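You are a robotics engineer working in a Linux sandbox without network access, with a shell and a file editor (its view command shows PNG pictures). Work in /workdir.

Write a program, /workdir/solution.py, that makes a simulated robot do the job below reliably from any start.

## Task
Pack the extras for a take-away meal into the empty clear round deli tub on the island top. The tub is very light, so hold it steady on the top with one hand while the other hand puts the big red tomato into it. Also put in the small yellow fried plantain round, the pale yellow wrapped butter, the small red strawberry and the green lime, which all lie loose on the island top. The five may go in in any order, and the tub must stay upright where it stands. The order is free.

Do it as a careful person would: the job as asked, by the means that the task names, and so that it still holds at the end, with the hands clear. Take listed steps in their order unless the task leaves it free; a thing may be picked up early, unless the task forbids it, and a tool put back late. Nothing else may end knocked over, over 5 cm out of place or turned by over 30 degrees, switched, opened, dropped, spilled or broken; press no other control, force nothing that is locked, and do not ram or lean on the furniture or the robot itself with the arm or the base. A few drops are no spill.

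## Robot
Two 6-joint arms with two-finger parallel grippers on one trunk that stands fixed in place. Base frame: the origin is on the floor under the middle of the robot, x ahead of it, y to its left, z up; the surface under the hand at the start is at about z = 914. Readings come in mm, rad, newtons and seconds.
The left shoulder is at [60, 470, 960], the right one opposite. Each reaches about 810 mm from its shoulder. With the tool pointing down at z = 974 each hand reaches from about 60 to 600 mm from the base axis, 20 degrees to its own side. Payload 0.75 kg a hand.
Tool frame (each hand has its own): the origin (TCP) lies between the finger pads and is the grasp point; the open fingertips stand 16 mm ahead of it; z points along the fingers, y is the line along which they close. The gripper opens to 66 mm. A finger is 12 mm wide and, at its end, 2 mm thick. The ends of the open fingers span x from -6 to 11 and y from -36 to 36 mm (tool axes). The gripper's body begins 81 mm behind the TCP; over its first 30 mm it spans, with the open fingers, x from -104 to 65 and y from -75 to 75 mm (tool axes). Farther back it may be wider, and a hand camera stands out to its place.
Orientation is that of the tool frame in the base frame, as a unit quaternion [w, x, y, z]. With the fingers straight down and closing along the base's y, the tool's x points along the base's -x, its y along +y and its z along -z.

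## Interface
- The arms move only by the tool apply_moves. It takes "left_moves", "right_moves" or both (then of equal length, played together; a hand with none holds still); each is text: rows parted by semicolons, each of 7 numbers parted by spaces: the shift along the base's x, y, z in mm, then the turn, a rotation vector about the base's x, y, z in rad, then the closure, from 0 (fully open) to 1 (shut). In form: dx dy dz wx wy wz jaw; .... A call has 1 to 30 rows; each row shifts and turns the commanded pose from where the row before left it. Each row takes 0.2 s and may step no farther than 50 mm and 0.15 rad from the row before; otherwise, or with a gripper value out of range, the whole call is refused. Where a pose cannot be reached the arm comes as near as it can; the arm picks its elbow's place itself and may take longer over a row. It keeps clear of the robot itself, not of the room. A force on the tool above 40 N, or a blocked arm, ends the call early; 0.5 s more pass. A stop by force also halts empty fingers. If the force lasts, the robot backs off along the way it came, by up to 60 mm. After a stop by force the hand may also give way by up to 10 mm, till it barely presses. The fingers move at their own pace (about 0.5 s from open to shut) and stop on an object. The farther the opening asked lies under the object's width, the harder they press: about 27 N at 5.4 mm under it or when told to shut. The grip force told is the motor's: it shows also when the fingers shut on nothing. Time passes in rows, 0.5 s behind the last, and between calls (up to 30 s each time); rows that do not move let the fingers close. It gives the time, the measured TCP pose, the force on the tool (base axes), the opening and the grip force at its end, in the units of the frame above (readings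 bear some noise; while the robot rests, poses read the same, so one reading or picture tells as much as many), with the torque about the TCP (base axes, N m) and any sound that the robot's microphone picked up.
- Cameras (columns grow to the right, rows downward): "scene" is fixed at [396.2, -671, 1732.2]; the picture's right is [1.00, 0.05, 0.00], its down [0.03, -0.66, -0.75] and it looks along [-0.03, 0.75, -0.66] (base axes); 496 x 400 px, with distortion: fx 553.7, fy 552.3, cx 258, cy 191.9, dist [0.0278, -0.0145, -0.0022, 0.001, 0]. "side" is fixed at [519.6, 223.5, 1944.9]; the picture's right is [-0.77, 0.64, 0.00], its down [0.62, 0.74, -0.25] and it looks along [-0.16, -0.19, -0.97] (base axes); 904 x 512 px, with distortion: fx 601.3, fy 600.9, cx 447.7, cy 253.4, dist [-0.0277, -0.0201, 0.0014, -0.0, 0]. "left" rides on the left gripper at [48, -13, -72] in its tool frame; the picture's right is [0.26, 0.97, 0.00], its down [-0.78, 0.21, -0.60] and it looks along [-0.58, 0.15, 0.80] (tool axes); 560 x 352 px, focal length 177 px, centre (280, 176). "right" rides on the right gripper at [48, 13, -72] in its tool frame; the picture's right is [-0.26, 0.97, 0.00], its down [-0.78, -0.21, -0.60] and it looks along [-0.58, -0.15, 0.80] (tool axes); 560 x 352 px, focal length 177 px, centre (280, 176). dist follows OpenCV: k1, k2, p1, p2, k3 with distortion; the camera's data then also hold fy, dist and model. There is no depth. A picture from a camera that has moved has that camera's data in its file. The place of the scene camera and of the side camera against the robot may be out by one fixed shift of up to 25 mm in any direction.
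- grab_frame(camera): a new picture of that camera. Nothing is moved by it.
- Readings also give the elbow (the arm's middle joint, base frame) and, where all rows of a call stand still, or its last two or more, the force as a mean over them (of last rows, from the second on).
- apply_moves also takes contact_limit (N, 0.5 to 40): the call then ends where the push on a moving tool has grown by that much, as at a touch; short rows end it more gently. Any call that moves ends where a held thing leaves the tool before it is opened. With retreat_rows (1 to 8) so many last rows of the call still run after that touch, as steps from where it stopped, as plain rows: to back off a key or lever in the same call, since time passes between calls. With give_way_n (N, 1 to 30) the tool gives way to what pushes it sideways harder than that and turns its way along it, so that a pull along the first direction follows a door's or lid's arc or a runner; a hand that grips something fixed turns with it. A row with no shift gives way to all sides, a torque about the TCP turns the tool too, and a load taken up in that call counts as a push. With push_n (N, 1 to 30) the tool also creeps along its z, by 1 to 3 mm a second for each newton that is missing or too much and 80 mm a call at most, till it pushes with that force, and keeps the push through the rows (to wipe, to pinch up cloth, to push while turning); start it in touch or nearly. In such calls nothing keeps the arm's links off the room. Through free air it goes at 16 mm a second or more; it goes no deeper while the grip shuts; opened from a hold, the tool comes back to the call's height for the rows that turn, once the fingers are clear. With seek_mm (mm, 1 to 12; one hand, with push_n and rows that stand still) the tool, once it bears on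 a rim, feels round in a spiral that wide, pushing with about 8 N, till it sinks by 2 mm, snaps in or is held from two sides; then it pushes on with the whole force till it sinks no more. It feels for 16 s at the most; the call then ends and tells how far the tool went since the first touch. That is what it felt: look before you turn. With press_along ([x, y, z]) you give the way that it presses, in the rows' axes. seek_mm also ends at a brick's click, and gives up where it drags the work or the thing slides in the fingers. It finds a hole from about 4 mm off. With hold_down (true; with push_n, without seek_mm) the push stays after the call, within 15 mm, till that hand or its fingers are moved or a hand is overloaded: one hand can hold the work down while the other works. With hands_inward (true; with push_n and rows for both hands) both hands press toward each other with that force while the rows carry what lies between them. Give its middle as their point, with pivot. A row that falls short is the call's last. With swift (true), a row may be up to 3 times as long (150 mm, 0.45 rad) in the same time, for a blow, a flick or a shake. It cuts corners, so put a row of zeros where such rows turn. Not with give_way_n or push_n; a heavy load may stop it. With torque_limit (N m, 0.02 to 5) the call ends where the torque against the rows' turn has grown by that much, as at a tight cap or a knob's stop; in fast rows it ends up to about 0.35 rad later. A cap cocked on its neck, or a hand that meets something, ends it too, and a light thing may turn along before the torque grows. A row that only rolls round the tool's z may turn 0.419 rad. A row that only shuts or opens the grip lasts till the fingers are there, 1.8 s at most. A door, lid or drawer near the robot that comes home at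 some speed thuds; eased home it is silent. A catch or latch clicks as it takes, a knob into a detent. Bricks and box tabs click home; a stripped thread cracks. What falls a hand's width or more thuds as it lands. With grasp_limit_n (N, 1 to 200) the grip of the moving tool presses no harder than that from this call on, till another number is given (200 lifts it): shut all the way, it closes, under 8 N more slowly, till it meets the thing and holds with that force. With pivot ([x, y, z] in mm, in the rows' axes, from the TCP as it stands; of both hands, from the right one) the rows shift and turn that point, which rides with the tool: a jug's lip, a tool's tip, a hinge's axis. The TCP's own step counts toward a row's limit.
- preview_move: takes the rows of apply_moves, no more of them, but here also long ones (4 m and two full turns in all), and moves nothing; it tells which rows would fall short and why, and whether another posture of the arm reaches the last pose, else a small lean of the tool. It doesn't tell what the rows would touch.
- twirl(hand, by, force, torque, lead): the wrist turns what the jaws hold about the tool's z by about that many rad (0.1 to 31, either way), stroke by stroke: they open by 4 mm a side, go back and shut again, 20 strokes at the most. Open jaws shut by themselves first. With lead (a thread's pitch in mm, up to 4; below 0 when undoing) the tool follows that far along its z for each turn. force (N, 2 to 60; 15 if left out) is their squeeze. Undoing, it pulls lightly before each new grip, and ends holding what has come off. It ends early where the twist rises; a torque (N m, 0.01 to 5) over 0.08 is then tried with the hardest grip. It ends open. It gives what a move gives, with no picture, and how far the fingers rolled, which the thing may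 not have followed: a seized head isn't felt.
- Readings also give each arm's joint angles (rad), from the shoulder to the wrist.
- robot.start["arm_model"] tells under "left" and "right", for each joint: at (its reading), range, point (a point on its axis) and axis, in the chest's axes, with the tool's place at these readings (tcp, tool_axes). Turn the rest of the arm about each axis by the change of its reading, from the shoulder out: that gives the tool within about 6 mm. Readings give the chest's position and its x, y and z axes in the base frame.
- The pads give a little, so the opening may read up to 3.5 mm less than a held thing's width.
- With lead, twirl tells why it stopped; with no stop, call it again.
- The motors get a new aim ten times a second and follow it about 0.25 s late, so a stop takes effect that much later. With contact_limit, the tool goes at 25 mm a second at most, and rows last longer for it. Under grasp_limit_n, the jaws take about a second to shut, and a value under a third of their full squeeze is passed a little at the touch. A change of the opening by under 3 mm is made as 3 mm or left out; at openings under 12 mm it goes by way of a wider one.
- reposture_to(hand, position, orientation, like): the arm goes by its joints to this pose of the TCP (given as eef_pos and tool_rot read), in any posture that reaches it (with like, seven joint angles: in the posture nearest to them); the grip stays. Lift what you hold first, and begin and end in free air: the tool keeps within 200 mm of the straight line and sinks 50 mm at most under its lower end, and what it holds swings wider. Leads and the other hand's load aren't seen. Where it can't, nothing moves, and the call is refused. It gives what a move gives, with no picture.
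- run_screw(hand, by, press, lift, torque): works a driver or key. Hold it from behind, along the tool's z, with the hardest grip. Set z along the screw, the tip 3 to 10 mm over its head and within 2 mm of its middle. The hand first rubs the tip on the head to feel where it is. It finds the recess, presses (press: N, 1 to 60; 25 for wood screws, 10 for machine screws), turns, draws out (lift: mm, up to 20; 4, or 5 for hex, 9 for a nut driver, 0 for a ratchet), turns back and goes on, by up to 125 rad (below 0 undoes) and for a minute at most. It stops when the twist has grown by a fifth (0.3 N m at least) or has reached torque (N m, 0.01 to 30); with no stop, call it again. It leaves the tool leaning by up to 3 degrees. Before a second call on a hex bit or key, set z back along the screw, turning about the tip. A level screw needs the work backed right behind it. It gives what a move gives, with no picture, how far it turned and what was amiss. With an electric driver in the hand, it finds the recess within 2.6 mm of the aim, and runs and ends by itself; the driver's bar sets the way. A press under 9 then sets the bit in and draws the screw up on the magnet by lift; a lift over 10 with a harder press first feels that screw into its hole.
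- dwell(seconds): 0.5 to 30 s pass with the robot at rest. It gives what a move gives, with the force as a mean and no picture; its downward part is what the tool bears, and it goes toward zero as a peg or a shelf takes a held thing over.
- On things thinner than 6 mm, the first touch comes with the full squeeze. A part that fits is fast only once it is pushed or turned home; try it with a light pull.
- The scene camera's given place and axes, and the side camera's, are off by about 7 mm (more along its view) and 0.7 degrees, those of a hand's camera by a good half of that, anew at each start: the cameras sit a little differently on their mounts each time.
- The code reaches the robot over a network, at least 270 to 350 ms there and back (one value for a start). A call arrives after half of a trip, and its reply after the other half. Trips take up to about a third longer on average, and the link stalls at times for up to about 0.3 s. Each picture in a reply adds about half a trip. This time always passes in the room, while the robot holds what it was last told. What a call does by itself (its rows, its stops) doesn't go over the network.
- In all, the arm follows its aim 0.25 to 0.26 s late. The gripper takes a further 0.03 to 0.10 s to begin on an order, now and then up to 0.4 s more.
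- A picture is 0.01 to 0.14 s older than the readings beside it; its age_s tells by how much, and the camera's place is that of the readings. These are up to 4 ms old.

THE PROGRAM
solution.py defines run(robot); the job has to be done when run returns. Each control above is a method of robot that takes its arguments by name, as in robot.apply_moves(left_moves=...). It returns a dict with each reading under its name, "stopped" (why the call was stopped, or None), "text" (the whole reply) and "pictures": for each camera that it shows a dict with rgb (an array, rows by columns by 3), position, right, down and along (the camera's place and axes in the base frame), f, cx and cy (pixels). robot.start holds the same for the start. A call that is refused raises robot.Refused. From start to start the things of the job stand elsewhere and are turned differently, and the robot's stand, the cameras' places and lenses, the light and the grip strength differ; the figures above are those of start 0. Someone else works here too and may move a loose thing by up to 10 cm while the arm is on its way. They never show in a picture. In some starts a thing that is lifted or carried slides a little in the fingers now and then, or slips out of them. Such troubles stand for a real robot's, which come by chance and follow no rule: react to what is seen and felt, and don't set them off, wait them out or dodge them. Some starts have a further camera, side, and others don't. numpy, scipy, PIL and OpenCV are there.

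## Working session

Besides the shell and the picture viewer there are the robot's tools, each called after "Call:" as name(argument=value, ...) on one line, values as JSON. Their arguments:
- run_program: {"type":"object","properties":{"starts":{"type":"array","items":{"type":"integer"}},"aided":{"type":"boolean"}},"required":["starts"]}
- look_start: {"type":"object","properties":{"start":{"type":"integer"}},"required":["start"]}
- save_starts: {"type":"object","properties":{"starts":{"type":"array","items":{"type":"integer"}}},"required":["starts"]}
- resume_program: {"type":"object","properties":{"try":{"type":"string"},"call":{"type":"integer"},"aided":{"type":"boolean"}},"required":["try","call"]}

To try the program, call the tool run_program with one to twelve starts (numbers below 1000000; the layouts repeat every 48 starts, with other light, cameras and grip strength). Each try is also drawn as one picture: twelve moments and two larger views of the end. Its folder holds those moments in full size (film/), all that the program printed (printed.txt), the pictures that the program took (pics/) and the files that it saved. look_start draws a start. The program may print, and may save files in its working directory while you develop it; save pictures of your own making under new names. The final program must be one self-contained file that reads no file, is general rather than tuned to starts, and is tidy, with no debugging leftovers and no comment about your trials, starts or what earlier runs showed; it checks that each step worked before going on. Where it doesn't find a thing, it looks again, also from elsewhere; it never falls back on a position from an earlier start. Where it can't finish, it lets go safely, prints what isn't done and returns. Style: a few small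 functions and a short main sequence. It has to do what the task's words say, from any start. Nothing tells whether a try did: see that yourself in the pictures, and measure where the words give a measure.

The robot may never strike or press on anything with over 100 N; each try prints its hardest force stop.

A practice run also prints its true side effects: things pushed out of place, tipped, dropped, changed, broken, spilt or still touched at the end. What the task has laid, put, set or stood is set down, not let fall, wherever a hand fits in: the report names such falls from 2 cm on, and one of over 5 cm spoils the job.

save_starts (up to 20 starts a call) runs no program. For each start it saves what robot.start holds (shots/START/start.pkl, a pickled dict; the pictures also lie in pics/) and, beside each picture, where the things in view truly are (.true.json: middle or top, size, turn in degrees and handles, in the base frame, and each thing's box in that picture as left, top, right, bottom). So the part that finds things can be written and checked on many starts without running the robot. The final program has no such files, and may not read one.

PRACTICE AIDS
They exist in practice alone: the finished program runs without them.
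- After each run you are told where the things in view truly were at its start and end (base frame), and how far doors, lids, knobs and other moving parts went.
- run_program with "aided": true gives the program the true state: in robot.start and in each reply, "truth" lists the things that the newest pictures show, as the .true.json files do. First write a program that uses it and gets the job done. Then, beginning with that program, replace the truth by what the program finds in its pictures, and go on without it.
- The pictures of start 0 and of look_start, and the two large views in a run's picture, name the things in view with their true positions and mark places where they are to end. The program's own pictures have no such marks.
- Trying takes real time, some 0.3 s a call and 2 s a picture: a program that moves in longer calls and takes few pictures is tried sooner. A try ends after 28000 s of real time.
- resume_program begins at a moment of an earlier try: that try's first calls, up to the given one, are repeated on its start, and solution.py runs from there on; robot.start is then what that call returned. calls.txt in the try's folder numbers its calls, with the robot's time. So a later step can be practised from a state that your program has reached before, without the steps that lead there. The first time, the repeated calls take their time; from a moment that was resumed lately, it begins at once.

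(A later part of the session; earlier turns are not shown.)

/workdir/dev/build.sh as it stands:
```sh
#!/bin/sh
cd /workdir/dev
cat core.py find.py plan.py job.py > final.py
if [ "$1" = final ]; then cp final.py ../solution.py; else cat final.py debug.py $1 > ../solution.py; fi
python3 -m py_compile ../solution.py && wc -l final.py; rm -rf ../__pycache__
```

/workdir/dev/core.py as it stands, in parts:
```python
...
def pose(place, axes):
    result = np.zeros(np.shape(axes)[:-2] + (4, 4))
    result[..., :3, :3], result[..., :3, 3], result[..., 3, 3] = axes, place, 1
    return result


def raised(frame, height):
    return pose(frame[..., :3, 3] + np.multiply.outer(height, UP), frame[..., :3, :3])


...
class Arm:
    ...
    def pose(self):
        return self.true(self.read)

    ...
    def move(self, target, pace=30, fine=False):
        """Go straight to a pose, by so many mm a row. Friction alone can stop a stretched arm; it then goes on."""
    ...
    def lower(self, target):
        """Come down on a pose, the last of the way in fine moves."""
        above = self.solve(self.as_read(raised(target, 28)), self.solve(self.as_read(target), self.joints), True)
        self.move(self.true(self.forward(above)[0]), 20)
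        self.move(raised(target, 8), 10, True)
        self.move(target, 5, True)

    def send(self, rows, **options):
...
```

```bash
cd /workdir/dev; python3 - <<'EOF'
s=open('core.py').read()
s=s.replace('''        self.move(raised(target, 8), 10, True)
        self.move(target, 5, True)
''','''        for height in (10, 0, 0):
            if self.pose[2, 3] > target[2, 3] + height + 2.5 or np.linalg.norm(self.pose[:2, 3] - target[:2, 3]) > 2.5:
                self.move(raised(target, height), 7, True)
''')
open('core.py','w').write(s)
EOF
./build.sh
```

```text
996 final.py
```

Call:
run_program(starts=[0,2,8], aided=true)

```text
start 0: the program ran to its end; ended at 615 s after 333 calls; force stops 0; side effects: none; picture: runs/015_start0/film.png
truly, at the start (base frame, mm): empty deli tub middle [529.0, 170.0, 953.0], turned 136.0 degrees; tomato middle [384.0, 342.0, 938.0], turned 67.0 degrees; fried plantain round middle [392.0, 190.0, 928.0], turned -23.0 degrees; wrapped butter middle [456.0, 34.0, 945.0], turned 88.0 degrees; hulled strawberry middle [407.0, -147.0, 927.0], turned -29.0 degrees; lime middle [509.0, -140.0, 933.0], turned -121.0 degrees; lid middle [598.0, -475.0, 1032.0], turned 180.0 degrees; yogurt tub middle [598.0, -475.0, 974.0], turned 180.0 degrees; empty blue sachet middle [510.0, -665.0, 925.0], turned -150.0 degrees; lid middle [683.0, -393.0, 1113.0], turned -170.0 degrees; vacuum flask lid middle [684.0, -558.0, 1071.0], turned 155.0 degrees; folded salmon slice middle [517.0, -771.0, 981.0], turned 85.0 degrees; oil bottle middle [683.0, -393.0, 1016.0], turned -170.0 degrees; vacuum flask middle [685.0, -555.0, 989.0], turned 155.0 degrees; folded salmon slice middle [523.0, -788.0, 965.0], turned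 116.0 degrees; folded salmon slice middle [441.0, -841.0, 981.0], turned 164.0 degrees
truly, at the end (base frame, mm): empty deli tub middle [536.0, 168.0, 953.0], turned 142.0 degrees; tomato middle [525.0, 159.0, 944.0], turned 126.0 degrees; fried plantain round middle [513.0, 187.0, 981.0], turned -57.0 degrees; wrapped butter middle [431.0, 47.0, 934.0], turned -15.0 degrees; hulled strawberry middle [547.0, 197.0, 933.0], turned 12.0 degrees; lime middle [551.0, 187.0, 967.0], turned -71.0 degrees; lid middle [598.0, -475.0, 1032.0], turned 180.0 degrees; yogurt tub middle [598.0, -475.0, 974.0], turned 180.0 degrees; empty blue sachet middle [510.0, -665.0, 925.0], turned -150.0 degrees; lid middle [683.0, -393.0, 1113.0], turned -170.0 degrees; kitchen scale tare button middle [644.0, 455.0, 933.0], slid to -0.0 (shut 0.0, open 2.0); oil bottle middle [683.0, -393.0, 1016.0], turned -170.0 degrees; vacuum flask lid middle [684.0, -558.0, 1071.0], turned 155.0 degrees; cutlery top drawer middle [472.0, -545.0, 751.0], slid to 0.0 (shut 0.0, open 298.0); folded salmon slice middle [517.0, -771.0, 981.0], turned 85.0 degrees; vacuum flask middle [685.0, -555.0, 989.0], turned 155.0 degrees
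truly, parts that move: lunch box drawer slides from 0 (shut) to 298 (open) mm: 0 at the start, 0 to 0 on the way, 0 at the end; kitchen scale tare button slides from 0 (shut) to 2 (open) mm: -0 at the start, -0 to -0 on the way, -0 at the end; probe thermometer on button slides from 0 (shut) to 3 (open) mm: -0 at the start, -0 to -0 on the way, -0 at the end; cutlery top drawer slides from 0 (shut) to 298 (open) mm: 0 at the start, 0 to 0 on the way, 0 at the end; linen top drawer slides from 0 (shut) to 298 (open) mm: -0 at the start, -0 to -0 on the way, -0 at the end
[86] Setback: stopped in row 3 (left hand): the held thing left the tool; the commanded pose is now the measured one
[118] Setback: stopped in row 3 (left hand): the held thing left the tool; the commanded pose is now the measured one
[119] Setback: stopped in row 2 (left hand): the held thing left the tool; the commanded pose is now the measured one
[148] Setback: stopped in row 3 (left hand): the held thing left the tool; the commanded pose is now the measured one
[151] Setback: the butter is not in the hand
[224] Setback: stopped in row 3 (left hand): the held thing left the tool; the commanded pose is now the measured one
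[276] Setback: stopped in row 3 (left hand): the held thing left the tool; the commanded pose is now the measured one
[279] Setback: the butter is not in the hand
[309] Setback: stopped in row 3 (left hand): the held thing left the tool; the commanded pose is now the measured one
[312] Setback: the butter is not in the hand
[333] Not done: the butter is not in the tub.

start 2: the program ran to its end; ended at 329 s after 177 calls; force stops 0; side effects: none; picture: runs/015_start2/film.png
truly, at the start (base frame, mm): empty deli tub middle [444.0, 72.0, 953.0], turned 37.0 degrees; tomato middle [374.0, 337.0, 938.0], turned -173.0 degrees; fried plantain round middle [292.0, 125.0, 928.0], turned 158.0 degrees; wrapped butter middle [343.0, -70.0, 945.0], turned -46.0 degrees; hulled strawberry middle [544.0, -149.0, 927.0], turned 125.0 degrees; lime middle [465.0, -211.0, 933.0], turned 51.0 degrees; lid middle [633.0, -343.0, 1113.0], turned -170.0 degrees; lunch box drawer middle [423.0, 85.0, 768.0], slid to 0.0 (shut 0.0, open 298.0); lid middle [548.0, -425.0, 1032.0], turned 180.0 degrees
truly, at the end (base frame, mm): empty deli tub middle [447.0, 62.0, 953.0], turned 33.0 degrees; tomato middle [441.0, 74.0, 942.0], turned -79.0 degrees; fried plantain round middle [442.0, 90.0, 979.0], turned -113.0 degrees; wrapped butter middle [469.0, 54.0, 971.0], turned -120.0 degrees; hulled strawberry middle [444.0, 33.0, 933.0], turned -145.0 degrees; lime middle [419.0, 49.0, 992.0], turned -75.0 degrees; lid middle [548.0, -425.0, 1032.0], turned 180.0 degrees; yogurt tub middle [548.0, -425.0, 974.0], turned 180.0 degrees; empty blue sachet middle [460.0, -615.0, 925.0], turned -150.0 degrees; lid middle [633.0, -343.0, 1113.0], turned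 -170.0 degrees; vacuum flask lid middle [633.0, -508.0, 1071.0], turned 155.0 degrees; kitchen scale tare button middle [594.0, 505.0, 933.0], slid to -0.0 (shut 0.0, open 2.0); folded salmon slice middle [467.0, -721.0, 981.0], turned 85.0 degrees; folded salmon slice middle [411.0, -748.0, 979.0], turned 163.0 degrees; oil bottle middle [633.0, -343.0, 1016.0], turned -170.0 degrees; vacuum flask middle [635.0, -505.0, 989.0], turned 155.0 degrees
truly, parts that move: lunch box drawer slides from 0 (shut) to 298 (open) mm: 0 at the start, 0 to 0 on the way, 0 at the end; kitchen scale tare button slides from 0 (shut) to 2 (open) mm: -0 at the start, -0 to -0 on the way, -0 at the end; probe thermometer on button slides from 0 (shut) to 3 (open) mm: -0 at the start, -0 to -0 on the way, -0 at the end; cutlery top drawer slides from 0 (shut) to 298 (open) mm: 0 at the start, 0 to 0 on the way, 0 at the end

start 8: the program ran to its end; ended at 493 s after 277 calls; force stops 0; side effects: tub was pushed out of place; picture: runs/015_start8/film.png
truly, at the start (base frame, mm): empty deli tub middle [518.0, 38.0, 953.0], turned 122.0 degrees; tomato middle [425.0, 186.0, 938.0], turned 141.0 degrees; fried plantain round middle [399.0, -55.0, 928.0], turned -70.0 degrees; wrapped butter middle [474.0, -172.0, 945.0], turned 54.0 degrees; hulled strawberry middle [640.0, -236.0, 927.0], turned -99.0 degrees; lime middle [392.0, -313.0, 933.0], turned -39.0 degrees; kitchen timer start button middle [616.0, 631.0, 948.0], slid to -0.0 (shut 0.0, open 3.0); kitchen timer dial middle [630.0, 668.0, 954.0], turned to 0.0 degrees (shut 0.0, open 270.0); lunch box drawer middle [473.0, -115.0, 768.0], slid to 0.0 (shut 0.0, open 298.0)
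truly, at the end (base frame, mm): empty deli tub middle [565.0, 138.0, 953.0], turned 88.0 degrees; tomato middle [568.0, 123.0, 949.0], turned 5.0 degrees; fried plantain round middle [535.0, 39.0, 928.0], turned 104.0 degrees; wrapped butter middle [470.0, 46.0, 945.0], turned 27.0 degrees; hulled strawberry middle [540.0, 146.0, 930.0], turned -107.0 degrees; lime middle [578.0, 61.0, 936.0], turned -18.0 degrees; lid middle [598.0, -625.0, 1032.0], turned 180.0 degrees; yogurt tub middle [598.0, -625.0, 974.0], turned 180.0 degrees; lid middle [683.0, -543.0, 1113.0], turned -170.0 degrees; kitchen scale tare button middle [644.0, 305.0, 933.0], slid to -0.0 (shut 0.0, open 2.0); kitchen timer start button middle [616.0, 631.0, 948.0], slid to -0.0 (shut 0.0, open 3.0); oil bottle middle [683.0, -543.0, 1016.0], turned -170.0 degrees
truly, parts that move: kitchen timer start button slides from 0 (shut) to 3 (open) mm: -0 at the start, -0 to -0 on the way, -0 at the end; kitchen timer dial turns from 0 (shut) to 270 (open) degrees: 0 at the start, 0 to 0 on the way, 0 at the end; lunch box drawer slides from 0 (shut) to 298 (open) mm: 0 at the start, 0 to 0 on the way, 0 at the end; kitchen scale tare button slides from 0 (shut) to 2 (open) mm: -0 at the start, -0 to -0 on the way, -0 at the end; probe thermometer on button slides from 0 (shut) to 3 (open) mm: -0 at the start, -0 to -0 on the way, -0 at the end
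[104] Setback: stopped in row 3 (right hand): the held thing left the tool; the commanded pose is now the measured one
[105] Setback: stopped in row 2 (right hand): the held thing left the tool; the commanded pose is now the measured one
[173] Setback: the lime is not seen in the tub
[192] Setback: the lime is out of reach
[207] Setback: the lime is out of reach
[247] Setback: the lime is out of reach
[262] Setback: the lime is out of reach
[277] Not done: the lime is not in the tub.
```

```bash
cd /workdir; ls; ls dev runs; wc -l dev/*.py; cat dev/core.py
```

```text
dev
head.txt
pics
runs
shots
solution.py
start0
dev:
a.py
b.py
build.sh
c.py
common.py
core.py
d1.py
d2.py
d3.py
d4.py
d5.py
d6.py
d7.py
debug.py
final.py
find.py
h1.py
h2.py
job.py
kin.py
lg.py
m.py
old1
p1.py
p2.py
pk.py
pk2.py
plan.py
q1.py
q2.py
q3.py
q4.py
q5.py
s1.py
sim.py
t1.py
t10.py
t11.py
t12.py
t13.py
t2.py
t3.py
t4.py
t5.py
t6.py
t7.py
t8.py
t9.py
v.py
vis.py

runs:
004_start0
005_start0
006_start8
007_start15
008_start2
009_start2
010_start2
011_start2
012_start2
013_start15
013_start20
013_start3
013_start8
014_start0
014_start15
014_start17
014_start2
014_start20
014_start3
014_start6
014_start8
015_start0
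015_start2
015_start8
     6 dev/a.py
    22 dev/b.py
     7 dev/c.py
     7 dev/common.py
   395 dev/core.py
    28 dev/d1.py
    12 dev/d2.py
    39 dev/d3.py
     8 dev/d4.py
    13 dev/d5.py
    10 dev/d6.py
     8 dev/d7.py
   129 dev/debug.py
   996 dev/final.py
   132 dev/find.py
    17 dev/h1.py
    32 dev/h2.py
   286 dev/job.py
    30 dev/kin.py
    19 dev/lg.py
    11 dev/m.py
    27 dev/p1.py
    12 dev/p2.py
    58 dev/pk.py
    76 dev/pk2.py
   183 dev/plan.py
    12 dev/q1.py
    11 dev/q2.py
    28 dev/q3.py
    12 dev/q4.py
     8 dev/q5.py
    19 dev/s1.py
    41 dev/sim.py
    21 dev/t1.py
    20 dev/t10.py
    20 dev/t11.py
    13 dev/t12.py
    10 dev/t13.py
    12 dev/t2.py
    20 dev/t3.py
    14 dev/t4.py
    21 dev/t5.py
    20 dev/t6.py
    22 dev/t7.py
    24 dev/t8.py
    15 dev/t9.py
     8 dev/v.py
    80 dev/vis.py
  3014 total
import itertools

import cv2
import numpy as np
from scipy.optimize import least_squares
from scipy.spatial.transform import Rotation

TOP = 914.0                                   # height of the island top
MAP_X, MAP_Y, MAP_ROWS, MAP_COLS = 150, -650, 700, 1300   # the map: 1 mm a cell, rows along x
UP = np.array([0.0, 0.0, 1.0])
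REACH, WRIST = 578, 200                       # shoulder to wrist at the most, wrist to TCP
FLOOR, RIM = TOP + 5, TOP + 78                # the tub
FOOT_RADIUS, RIM_RADIUS, WALL = 44, 55, 3     # its outline and the thickness of its wall
GRIP_FORCE = 5
ON_TOP = np.array([15, 15, 1, 0.1, 0.1, 3])   # doubt in the place (mm) and turn (rad) of a food
IN_TUB = np.array([12, 12, 12, 0.4, 0.4, 0.4])
TALLEST = TOP + 62                            # no loose food stands higher
HOPELESS = 30                                 # a plan that costs more is not tried


class Setback(Exception):
    """A step did not work."""


# ---------------------------------------------------------------- geometry

def turn(vector):
    return Rotation.from_rotvec(vector).as_matrix()


def turn_of(matrix):
    return Rotation.from_matrix(matrix).as_rotvec()


def pose(place, axes):
    result = np.zeros(np.shape(axes)[:-2] + (4, 4))
    result[..., :3, :3], result[..., :3, 3], result[..., 3, 3] = axes, place, 1
    return result


def raised(frame, height):
    return pose(frame[..., :3, 3] + np.multiply.outer(height, UP), frame[..., :3, :3])


def placed(frame, points):
    return points @ np.swapaxes(frame[..., :3, :3], -1, -2) + frame[..., None, :3, 3]


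def tool_axes(angles):
    """Fingers down, yawed by the third angle and leaned toward x and y by the first two."""
    angles = np.asarray(angles, float)
    return turn(angles[..., [1, 0, 2]] * [1, -1, 0]) @ turn(angles * UP) * [-1, 1, -1]


def tool_angles(axes):
    lean = axes[:2, 2] / np.sinc(np.arccos(np.clip(-axes[2, 2], -1, 1)) / np.pi)
    side = turn([-lean[1], lean[0], 0]) @ axes[:, 1]
    return np.r_[lean, np.arctan2(-side[0], side[1])]


def circle(count):
    angles = 2 * np.pi * np.arange(count) / count
    return np.c_[np.cos(angles), np.sin(angles)]


def search(cost, low, high):
    """The values between these bounds with the least cost, and that cost."""
    random, low, high = np.random.default_rng(0), np.array(low, float), np.array(high, float)
    tries = random.uniform(low, high, (8, 300, len(low)))
    costs = np.concatenate([cost(batch) for batch in tries])
    best, least = np.vstack(tries)[costs.argsort()[:24]], np.sort(costs)[:24]
    for spread in np.geomspace(0.08, 0.004, 24):
        tries = np.clip(best + spread * (high - low) * random.normal(size=(10, *best.shape)), low, high)
        costs = np.vstack([cost(np.vstack(tries)).reshape(10, -1), least])
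        best, least = np.concatenate([tries, best[None]])[costs.argmin(0), np.arange(24)], costs.min(0)
    return best[least.argmin()], least.min()


# ---------------------------------------------------------------- pictures

def blurred(image, mask, sigma):
    return cv2.GaussianBlur(image * mask, (0, 0), sigma) / (cv2.GaussianBlur(mask, (0, 0), sigma) + 1e-4)


class View:
    """A picture, its camera's pose and what each pixel shows."""

    def __init__(self, picture):
        self.lens = np.array([[picture["f"], 0, picture["cx"] - 0.5],
                              [0, picture.get("fy", picture["f"]), picture["cy"] - 0.5], [0, 0, 1]])
        self.rgb = cv2.undistort(np.ascontiguousarray(picture["rgb"]), self.lens,
                                 np.array(picture.get("dist", [0] * 5), float))
        axes = turn(turn_of(np.c_[picture["right"], picture["down"], picture["along"]]))
        self.pose = pose(picture["position"], axes)
        soft = cv2.GaussianBlur(self.rgb.astype(np.float32), (0, 0), 0.9)
        level = soft.mean(2)
        low, high = np.percentile(level[level > 0.5 * np.percentile(level, 95)], [30, 80])
        white = np.median(soft[(level >= low) & (level <= high)], 0)
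        self.light, self.a, self.b = cv2.split(cv2.cvtColor(np.minimum(0.75 * soft / white, 1), cv2.COLOR_RGB2LAB))
        self.chroma = np.hypot(self.a, self.b)
        self.hue = np.degrees(np.arctan2(self.b, self.a))
        self.dark = cv2.morphologyEx(np.uint8((self.light < 42) & (self.chroma < 14)), cv2.MORPH_OPEN, np.ones((5, 5)))
        coloured = cv2.morphologyEx(np.uint8((self.chroma > 13) | (self.b - self.a > 7)), cv2.MORPH_OPEN, np.ones((3, 3)))
        self.stone = 1 - cv2.dilate(self.dark | coloured, np.ones((7, 7)))
        self.grey = np.log(self.rgb.astype(np.float32).mean(2) + 8)

    def pixels(self, points):
        seen = (points - self.pose[:3, 3]) @ self.pose[:3, :3] @ self.lens.T
        return seen[..., :2] / np.maximum(seen[..., 2:], 1e-3)

    def rays(self, pixels):
        rays = np.c_[pixels, np.ones(len(pixels))] @ np.linalg.inv(self.lens).T @ self.pose[:3, :3].T
        return rays / np.linalg.norm(rays, axis=1)[:, None]

    def ground(self, pixels, height=TOP):
        rays = self.rays(pixels)
        return self.pose[:3, 3] + rays * (height - self.pose[2, 3]) / rays[:, 2:]

    def flat(self, step=1):
        """The picture laid onto the top as map cells, and a weight for each cell."""
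        x, y = np.ogrid[MAP_X:MAP_X + MAP_ROWS:step, MAP_Y:MAP_Y + MAP_COLS:step]
        eye, axes = self.pose[:3, 3], self.pose[:3, :3]
        warp = self.lens @ axes.T @ np.c_[[0, step, 0], [step, 0, 0], [MAP_X, MAP_Y, TOP] - eye]
        grey, stone = (cv2.warpPerspective(image, warp, (y.size, x.size), flags=cv2.INTER_LINEAR | cv2.WARP_INVERSE_MAP)
                       for image in (self.grey, self.stone))
        depth = (x - eye[0]) * axes[0, 2] + (y - eye[1]) * axes[1, 2] + (TOP - eye[2]) * axes[2, 2]
        grain = depth ** 2 / self.lens[0, 0] / (eye[2] - TOP)
        usable = (depth > 10) & (grain < 5) & (np.hypot(x - eye[0], y - eye[1]) < 3 * (eye[2] - TOP))
        return grey, np.float32(stone * usable / np.maximum(grain, 1.5) ** 2)


def match_patches(image, mask, reference, known, half, reach, stride):
    """Cells of the image and where their patches lie in the reference."""
    size = 2 * half + 1
    enough = (cv2.blur(mask, (size, size)) > 0.8) & (cv2.blur(known, (size, size)) > 0.5)
    padded = np.pad(reference, reach)
    pairs = []
    for i, j in np.argwhere(enough[half:-half:stride, half:-half:stride]) * stride:
        fit = cv2.matchTemplate(padded[i:i + size + 2 * reach, j:j + size + 2 * reach],
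                                image[i:i + size, j:j + size], cv2.TM_CCORR_NORMED)
        _, best, _, (u, v) = cv2.minMaxLoc(fit)
        if best > 0.55 and 0 < u < 2 * reach and 0 < v < 2 * reach:
            before, after = fit[[v - 1, v], [u, u - 1]], fit[[v + 1, v], [u, u + 1]]
            peak = np.array([v, u]) + (after - before) / (2 * (2 * best - after - before) + 1e-9)
            pairs.append([[i, j], [i, j] + peak - reach])
    return np.reshape(pairs, (-1, 2, 2)) + half


def nudged(frame, change):
    return pose(frame[:3, 3] + change[:3], turn(change[3:] / 200) @ frame[:3, :3])


class TopMap:
    """The veins of the stone top, by which any picture of it can be placed."""

    def __init__(self):
        self.total = np.zeros((MAP_ROWS, MAP_COLS), np.float32)
        self.weight = np.zeros((MAP_ROWS, MAP_COLS), np.float32)
        self.bare = np.zeros((MAP_ROWS, MAP_COLS), np.uint8)

    def add(self, view):
        grey, weight = view.flat()
        mask = np.float32(weight > 0)
        weight = weight * cv2.blur(mask, (15, 15)) ** 4
        self.total += weight * (grey - blurred(grey, mask, 25))
        self.weight += weight
        self.known = np.float32(self.weight > 0)
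        self.grey = self.total / (self.weight + 1e-9)
        self.veins = (blurred(self.grey, self.known, 1.2) - blurred(self.grey, self.known, 6)) * self.known

    def place(self, view, doubt=90):
        """Correct the view's pose; gives its matched pixels and their places, or None."""
        guess = view.pose
        for step, half, reach, stride, slack in ((2, 12, doubt // 2, 8, 5.0), (1, 18, 10, 16, 1.5), (1, 16, 4, 14, 1.0)):
            grey, weight = view.flat(step)
            mask = np.float32(weight > 0)
            veins = (blurred(grey, mask, max(1.2 / step, 0.9)) - blurred(grey, mask, 6 / step)) * mask
            reference = cv2.resize(self.veins, None, fx=1 / step, fy=1 / step, interpolation=cv2.INTER_AREA)
            pairs = match_patches(veins, mask, reference, self.known[::step, ::step], half, reach, stride)
            pairs = step * pairs + [MAP_X, MAP_Y]
            agree = cv2.findHomography(pairs[:, 0], pairs[:, 1], cv2.RANSAC, slack)[1] if len(pairs) > 11 else None
            if agree is None or agree.sum() < (12 if step > 1 else 30):
                view.pose = guess
                return None
            seen, places = np.insert(pairs[agree.ravel() > 0], 2, TOP, axis=2).transpose(1, 0, 2)
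            pixels, before = view.pixels(seen), view.pose

            def misfit(change):
                view.pose = nudged(before, change)
                return np.r_[(view.ground(pixels) - places)[:, :2].ravel(), change / 40]

            misfit(least_squares(misfit, np.zeros(6), loss="soft_l1", f_scale=0.5).x)
        for i, j in np.int32(places[:, :2] - [MAP_X, MAP_Y]):
            self.bare[i - 15:i + 15, j - 15:j + 15] = 1
        return pixels, places


def adjust(scene, views, matches, read_places):
    """Fit the scene camera's pose so that the hand views agree with it and with the arms' readings."""
    pairs = [(pixels[::1 + len(pixels) // 120], scene.pixels(places[::1 + len(pixels) // 120]))
             for pixels, places in matches]
    cameras = [scene, *views]
    before = [camera.pose for camera in cameras]

    def misfit(changes):
        for camera, frame, change in zip(cameras, before, changes.reshape(-1, 6)):
            camera.pose = nudged(frame, change)
        return np.concatenate([(view.pixels(scene.ground(other)) - own).ravel()
                               for view, (own, other) in zip(views, pairs)]
                              + [(view.pose[:3, 3] - place) / 8 for view, place in zip(views, read_places)]
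                              + [changes[:3] / 40])

    misfit(least_squares(misfit, np.zeros(6 * len(cameras)), loss="soft_l1").x)


# ---------------------------------------------------------------- arms

class Arm:
    """One arm: its kinematics, the lag of its soft joints and where its hand truly is."""

    JOINTS = [0, 1, 3, 4, 5, 6]
    SAG = np.array([0, 48, 35, 0, -80, 0]) * 1e-6         # rad for each mm of lever
    FRICTION = np.array([3, 3, 7, 3.7, 5.5, 3.5]) * 1e-3  # rad
    LOAD_FRICTION = np.array([0, 30, 9, 0, 0, 0]) * 1e-6  # rad for each mm of lever

    def __init__(self, robot, side):
        self.robot, self.side = robot, side
        model, chest = robot.start["arm_model"][side], np.array(robot.start["chest position"])
        self.home, self.limits, self.points, self.axes = (
            np.array(model[key])[self.JOINTS] for key in ("at", "range", "point", "axis"))
        self.points = self.points + chest
        self.shoulder = self.points[1]
        self.home_pose = pose(model["tcp"] + chest, turn(turn_of(np.transpose(model["tool_axes"]))))
        self.slack = np.zeros(6)       # for each joint, the side from which its friction is taken up
        self.jaw = 0.0
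        self.error = np.eye(4)         # the true pose against the one read
        self.outward = np.sign(self.shoulder[1])
        self.load = self.grip = None   # the food in the hand, and its frame in tool axes
        self.note(robot.start)
        first = View(robot.start["pictures"][side])
        self.mount = np.linalg.inv(self.read) @ first.pose
        self.brightest = first.rgb.max(2)
        self.fit_mount(first)

    def note(self, reply):
        axes = Rotation.from_quat(np.roll(reply[self.side + "_tool_rot"], -1)).as_matrix()
        self.read = pose(reply[self.side + "_eef_pos"], axes)
        self.joints = self.solve(self.read, np.array(reply[self.side + "_joint angles"])[self.JOINTS])
        self.width = reply[self.side + "_gripper_width"]

    def true(self, frame):
        return pose(frame[..., :3, 3] + self.error[:3, 3], frame[..., :3, :3] @ self.error[:3, :3])

    def as_read(self, frame):
        return pose(frame[..., :3, 3] - self.error[:3, 3], frame[..., :3, :3] @ self.error[:3, :3].T)

    @property
    def pose(self):
        return self.true(self.read)

    def forward(self, joints):
        frame, axes, points = np.eye(4), [], []
        for spin, axis, point in zip(turn(self.axes * (joints - self.home)[:, None]), self.axes, self.points):
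            axes.append(frame[:3, :3] @ axis)
            points.append(frame[:3, :3] @ point + frame[:3, 3])
            frame = frame @ pose(point - spin @ point, spin)
        frame = frame @ self.home_pose
        return frame, np.vstack([np.cross(axes, frame[:3, 3] - points).T, 200 * np.transpose(axes)])

    def solve(self, target, joints, fine=False):
        """The joint angles for a pose. Fine moves leave the shoulder still and lean the tool a little instead."""
        weights = np.repeat([1, 0.15 if fine else 1], 3)
        for _ in range(40):
            frame, jacobian = self.forward(joints)
            miss = weights * np.r_[target[:3, 3] - frame[:3, 3], 200 * turn_of(target[:3, :3] @ frame[:3, :3].T)]
            jacobian = weights[:, None] * jacobian * [1, not fine, 1, 1, 1, 1]
            step = np.linalg.solve(jacobian.T @ jacobian + 4 * np.eye(6), jacobian.T @ miss)
            joints = np.clip(joints + step * 0.3 / max(np.abs(step).max(), 0.3), *self.limits.T)
            if np.abs(step).max() < 1e-4:
                break
        return joints

    def lag(self, joints):
        """How far each joint sags under its command, and how far its friction lets it trail."""
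        lever = self.forward(joints)[1][2]
        return self.SAG * lever, self.FRICTION + self.LOAD_FRICTION * np.abs(lever)

    def aim(self, joints):
        """The command that leaves the soft joints at these angles."""
        sag, band = self.lag(joints)
        return self.forward(joints + sag + self.slack * band)[0]

    def strain(self, frames):
        """How far poses lie beyond the arm's reach or its wrist's easy range; 0 within them."""
        frames = self.as_read(frames)
        wrist = frames[:, :3, 3] - WRIST * frames[:, :3, 2] - self.shoulder
        span = np.linalg.norm(wrist, axis=1)
        side = np.cross(UP, wrist) / np.hypot(*wrist.T[:2])[:, None]
        forearm = (turn(side * np.arccos(np.minimum(span / 606, 1))[:, None]) @ wrist[..., None])[..., 0] / span[:, None]
        hinge = np.cross(forearm, frames[:, :3, 2])
        bend = np.arccos(np.clip((forearm * frames[:, :3, 2]).sum(1), -1, 1))
        twist = np.arctan2((hinge * np.cross(forearm, side)).sum(1), (hinge * side).sum(1))
        roll = np.arctan2((hinge * frames[:, :3, 0]).sum(1), (hinge * frames[:, :3, 1]).sum(1))
        beyond = np.maximum([0.35 - bend, bend - 2.1, np.abs(twist) - 1.3, np.abs(roll) - 2.8], 0)
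        return np.maximum(span - REACH, 0) + np.maximum(220 - span, 0) + 100 * beyond.sum(0)

    def within_reach(self, frame):
        """The pose, leaned away from the shoulder as far as the arm's length asks."""
        place, axes = self.as_read(frame)[:3, 3], self.as_read(frame)[:3, :3]
        span, spin = np.linalg.norm(place - self.shoulder), np.cross(axes[:, 2], place - self.shoulder)
        allowed = np.arccos(np.clip((span ** 2 + WRIST ** 2 - (REACH + 2) ** 2) / (2 * WRIST * span), -1, 1))
        excess = max(np.arccos(axes[:, 2] @ (place - self.shoulder) / span) - allowed, 0)
        return self.true(pose(place, turn(excess * spin / np.linalg.norm(spin)) @ axes))

    def path(self, end, pace):
        ends = np.array([np.r_[frame[:3, 3], tool_angles(frame[:3, :3])] for frame in (self.pose, end)])
        change = ends[1] - ends[0]
        steps = np.linspace(*ends, 2 + int(max(np.linalg.norm(change[:3]) / pace, np.linalg.norm(change[3:]) / 0.1)))
        return [self.within_reach(frame) for frame in pose(steps[1:, :3], tool_axes(steps[1:, 3:]))]

    def rows(self, target, pace, fine):
        joints, aims = self.joints, [self.aim(self.joints)]
        for frame in self.path(target, pace):
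            before, joints = joints, self.solve(self.as_read(frame), joints, fine)
            self.slack = np.clip(self.slack + (joints - before) / 0.003, -1, 1) * [1, not fine, 1, 1, 1, 1]
            aims.append(self.aim(joints))
        return [np.r_[aim[:3, 3] - last[:3, 3], turn_of(aim[:3, :3] @ last[:3, :3].T)] for last, aim in zip(aims, aims[1:])]

    def move(self, target, pace=30, fine=False):
        """Go straight to a pose, by so many mm a row. Friction alone can stop a stretched arm; it then goes on."""
        for _ in range(4):
            stopped = self.send(self.rows(target, pace, fine))
            if not stopped:
                return
            self.slack = np.clip(-np.divide(*self.lag(self.joints)), -1, 1)
            if "force" not in stopped or np.linalg.norm(self.read[:3] @ [0, 0, -WRIST, 1] - self.shoulder) < 530:
                break
        raise Setback(stopped)

    def rise(self, height, **options):
        if height > 2:
            self.move(raised(self.pose, height), **options)

    def lower(self, target):
        """Come down on a pose, the last of the way in fine moves."""
        above = self.solve(self.as_read(raised(target, 28)), self.solve(self.as_read(target), self.joints), True)
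        self.move(self.true(self.forward(above)[0]), 20)
        for height in (10, 0, 0):
            if self.pose[2, 3] > target[2, 3] + height + 2.5 or np.linalg.norm(self.pose[:2, 3] - target[:2, 3]) > 2.5:
                self.move(raised(target, height), 7, True)

    def send(self, rows, **options):
        """Play rows; gives why they were stopped, if they were."""
        lines = []
        for row in rows:
            parts = int(max(np.linalg.norm(row[:3]) / 49, np.linalg.norm(row[3:]) / 0.145)) + 1
            lines += [" ".join(f"{value:.5f}" for value in (*row / parts, self.jaw))] * parts
        for first in range(0, len(lines), 30):
            reply = self.robot.apply_moves(**{self.side + "_moves": ";".join(lines[first:first + 30])}, **options)
            self.note(reply)
            if reply["stopped"]:
                return reply["stopped"]

    def open_to(self, width):
        self.jaw = float(np.clip(1 - width / 66, 0, 1))
        self.send([np.zeros(6)], grasp_limit_n=GRIP_FORCE)

    def fit_mount(self, view):
        """Place the camera on the hand by the corners of the open fingertips."""
        self.brightest = np.maximum(self.brightest, view.rgb.max(2))
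        near = np.sign(self.mount[1, 3])
        tips = np.array([[8, 33.5 * near, 16], [8, -33.5 * near, 16]])
        before, view.pose = view.pose, self.mount
        found = []
        for pixel, way in zip(view.pixels(tips), ([-near, -1], [0.3 * near, -1])):
            corner = np.int32(pixel) - 22
            patch = cv2.resize(self.brightest[corner[1]:corner[1] + 44, corner[0]:corner[0] + 44], None, fx=4, fy=4)
            _, labels, stats, _ = cv2.connectedComponentsWithStats(np.uint8(patch < np.mean(np.percentile(patch, [3, 70]))))
            finger = np.argwhere(labels == 1 + stats[1:, 4].argmax())[:, ::-1]
            found.append(corner + (finger[finger @ way > (finger @ way).max() - 1.5].mean(0) + 0.5) / 4 - 0.5)
        rays = view.rays(np.array(found))
        across = np.eye(3) - rays[:, :, None] * rays[:, None, :]
        self.mount = pose(np.linalg.solve(across.sum(0), np.einsum("nij,nj->i", across, tips)), self.mount[:3, :3])
        view.pose = before

    def snap(self):
        view = View(self.robot.grab_frame(camera=self.side)["pictures"][self.side])
        if self.width > 65.5:
            self.fit_mount(view)
        view.pose = self.pose @ self.mount
        return view

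    def trust(self, view):
        hand = view.pose @ np.linalg.inv(self.mount)
        self.error = pose(hand[:3, 3] - self.read[:3, 3], self.read[:3, :3].T @ hand[:3, :3])
```

```bash
cd /workdir; cat dev/find.py
```

```text
# ---------------------------------------------------------------- finding things

def on_map(frame):
    return 0 < frame[0, 3] - MAP_X < MAP_ROWS and 0 < frame[1, 3] - MAP_Y < MAP_COLS


def over_tub(frame, tub):
    return np.linalg.norm(frame[:2, 3] - tub) < RIM_RADIUS - 8


class Food:
    """One of the five, as an ellipsoid of known size and colour."""

    def __init__(self, name, half, hues, chroma, depth):
        self.name, self.half, self.hues, self.chroma = name, np.array(half), hues, chroma
        self.in_hand = np.array([1.5, 0, depth])   # where its middle is held, in tool axes
        self.frame, self.packed, self.setbacks = None, False, 0

    def mask(self, view):
        own = (view.hue > self.hues[0]) & (view.hue < self.hues[1]) & (view.chroma > self.chroma)
        return cv2.morphologyEx(np.uint8(own), cv2.MORPH_OPEN, np.ones((3, 3)))

    def offness(self, frame, view, rays):
        """How far rays pass from the middle; 1 is on the outline."""
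        rays = rays @ frame[:3, :3] / self.half
        eye = (view.pose[:3, 3] - frame[:3, 3]) @ frame[:3, :3] / self.half
        along = np.minimum(rays @ eye, 0)
        return np.sqrt(np.maximum(eye @ eye - along ** 2 / (rays ** 2).sum(-1), 0))

    def agreement(self, frame, views):
        """Near 1 where the views show its colour inside this outline and none around it."""
        total = weight = 0.0
        for view in views:
            pixels = np.argwhere(view.dark[::3, ::3] == 0) * 3
            off, own = self.offness(frame, view, view.rays(pixels[:, ::-1])), self.mask(view)[tuple(pixels.T)]
            inside, around = own[off < 0.75], own[(off > 1.25) & (off < 1.6)]
            if len(inside) > 1 and len(around) > 1:
                share = min(np.sqrt(len(inside) / 20), 1)
                total, weight = total + share * (inside.mean() - around.mean()), weight + share
        return total / (weight + 0.1 * len(views))

    def spot(self, views, tub, around):
        """The likeliest frame on the top or in the tub, the nearer to a place the better, or None."""
        best, found = 0.35, None
        for view in views:
            _, _, stats, middles = cv2.connectedComponentsWithStats(self.mask(view))
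            for (area, middle), height in itertools.product(zip(stats[1:, 4], middles[1:]), (0, 20, 40, 60)):
                frame = pose(view.ground(middle[None], TOP + self.half[2] + height)[0], np.eye(3))
                sight = frame[:3, 3] - view.pose[:3, 3]
                depth = max(sight @ view.pose[:3, 2], 0)
                radius = np.sqrt(area / np.pi * depth ** 3 / np.linalg.norm(sight)) / view.lens[0, 0]
                if 0.7 < radius / self.half.mean() < 1.35 and (over_tub(frame, tub) if height else on_map(frame)):
                    score = self.agreement(frame, views) - np.linalg.norm(frame[:2, 3] - around) / 2000
                    if score > best:
                        best, found = score, frame
        return found

    def find(self, views, tub):
        """Find it anew, or where it was last. Its frame is None if the views don't show it."""
        frame, found = self.frame, self.spot(views, tub, tub if self.frame is None else self.frame[:2, 3])
        if frame is None:
            frame = found
        elif found is not None and self.agreement(found, views) > self.agreement(frame, views) + 0.15:
            frame = pose(found[:3, 3], frame[:3, :3])
        if frame is not None and over_tub(frame, tub):
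            frame = self.fit(frame, views, IN_TUB)
        elif frame is not None:
            frame = self.fit(raised(frame, TOP + self.half[2] - frame[2, 3]), views, ON_TOP)
        self.frame = frame if frame is not None and self.agreement(frame, views) > 0.33 else None
        self.packed = self.frame is not None and over_tub(frame, tub)

    def outline(self, frame, view):
        """Rays along the edge of its patch of colour, and which of them have bare stone beside them."""
        _, labels = cv2.connectedComponents(self.mask(view))
        pixels = np.argwhere(labels)
        votes = labels[tuple(pixels[self.offness(frame, view, view.rays(pixels[:, ::-1])) < 1].T)]
        if len(votes) < 12:
            return np.zeros((0, 3)), np.zeros(0, bool)
        patch = np.uint8(labels == np.bincount(votes).argmax())
        edge = cv2.findContours(patch, cv2.RETR_EXTERNAL, cv2.CHAIN_APPROX_NONE)[0][0][::2, 0]
        hiding = (view.dark > 0) | (view.chroma > 13) & (cv2.dilate(patch, np.ones((7, 7))) == 0)
        hiding = cv2.dilate(np.uint8(hiding), np.ones((9, 9)), borderValue=1)
        return view.rays(edge), hiding[edge[:, 1], edge[:, 0]] == 0

    def fit(self, frame, views, doubt):
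        """Shift and turn the ellipsoid, by about the doubt in mm and rad, onto its outlines."""
        outlines = [(view, *self.outline(frame, view)) for view in views]

        def moved(change):
            return pose(frame[:3, 3] + change[:3], turn(change[3:]) @ frame[:3, :3])

        def misfit(change):
            parts = [change / doubt]
            for view, rays, free in outlines:
                miss = (self.offness(moved(change), view, rays) - 1) * self.half.mean()
                parts.append(np.arcsinh(np.where(free, miss, np.maximum(miss, 0)) / 1.5) * np.sqrt(8 / (len(miss) + 10)))
            return np.concatenate(parts)

        fits = [least_squares(misfit, np.r_[np.zeros(5), yaw * doubt[5] / 3], x_scale=doubt) for yaw in (-0.8, 0.8)]
        return moved(min(fits, key=lambda fit: fit.cost).x)


def menu():
    """The five in the order of packing."""
    return [Food("strawberry", (12.5, 12.5, 12.5), (10, 60), 20, 8), Food("tomato", (29, 29, 25), (10, 60), 20, 13),
            Food("butter", (24, 36, 28), (88, 113), 7, 8), Food("lime", (21.5, 23.5, 20), (113, 145), 18, 8),
            Food("plantain", (19.5, 19.5, 15), (60, 93), 12, 9)]


def tub_evidence(view, top):
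    """For each map cell, how well a tub standing there explains where the view differs from the map."""
    grey, weight = view.flat()
    mask = np.float32((weight > 0) & (top.known > 0))
    rest = blurred(grey - top.grey, mask, 1.5)
    sure = cv2.erode(mask, np.ones((5, 5))) / (1 + (cv2.GaussianBlur(top.veins ** 2, (0, 0), 2) / 0.04 ** 2))
    slopes = np.dstack(np.gradient(rest)) * sure[..., None]
    eye = view.pose[:3, 3] - [MAP_X, MAP_Y, TOP]
    evidence = np.zeros((MAP_ROWS, MAP_COLS), np.float32)
    for radius, height in ((RIM_RADIUS, RIM - TOP), (FOOT_RADIUS, 0)):
        grow = eye[2] / (eye[2] - height)
        warp = np.array([[grow, 0, eye[1] * (1 - grow)], [0, grow, eye[0] * (1 - grow)]])
        level = cv2.warpAffine(slopes, warp, (MAP_COLS, MAP_ROWS), flags=cv2.INTER_LINEAR | cv2.WARP_INVERSE_MAP)
        level = np.pad(np.clip(level, -0.012, 0.012), ((60, 60), (60, 60), (0, 0)))
        for arc in circle(80).reshape(10, 8, 2):
            edge = 0
            for way in np.float32(arc):
                i, j = np.int32(np.round(60 + radius * way))
                edge = edge + level[i:i + MAP_ROWS, j:j + MAP_COLS, 0] * way[0] + level[i:i + MAP_ROWS, j:j + MAP_COLS, 1] * way[1]
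            evidence += np.maximum(edge, -0.5 * edge) / 0.04
    return evidence - cv2.blur(evidence, (25, 25))
```

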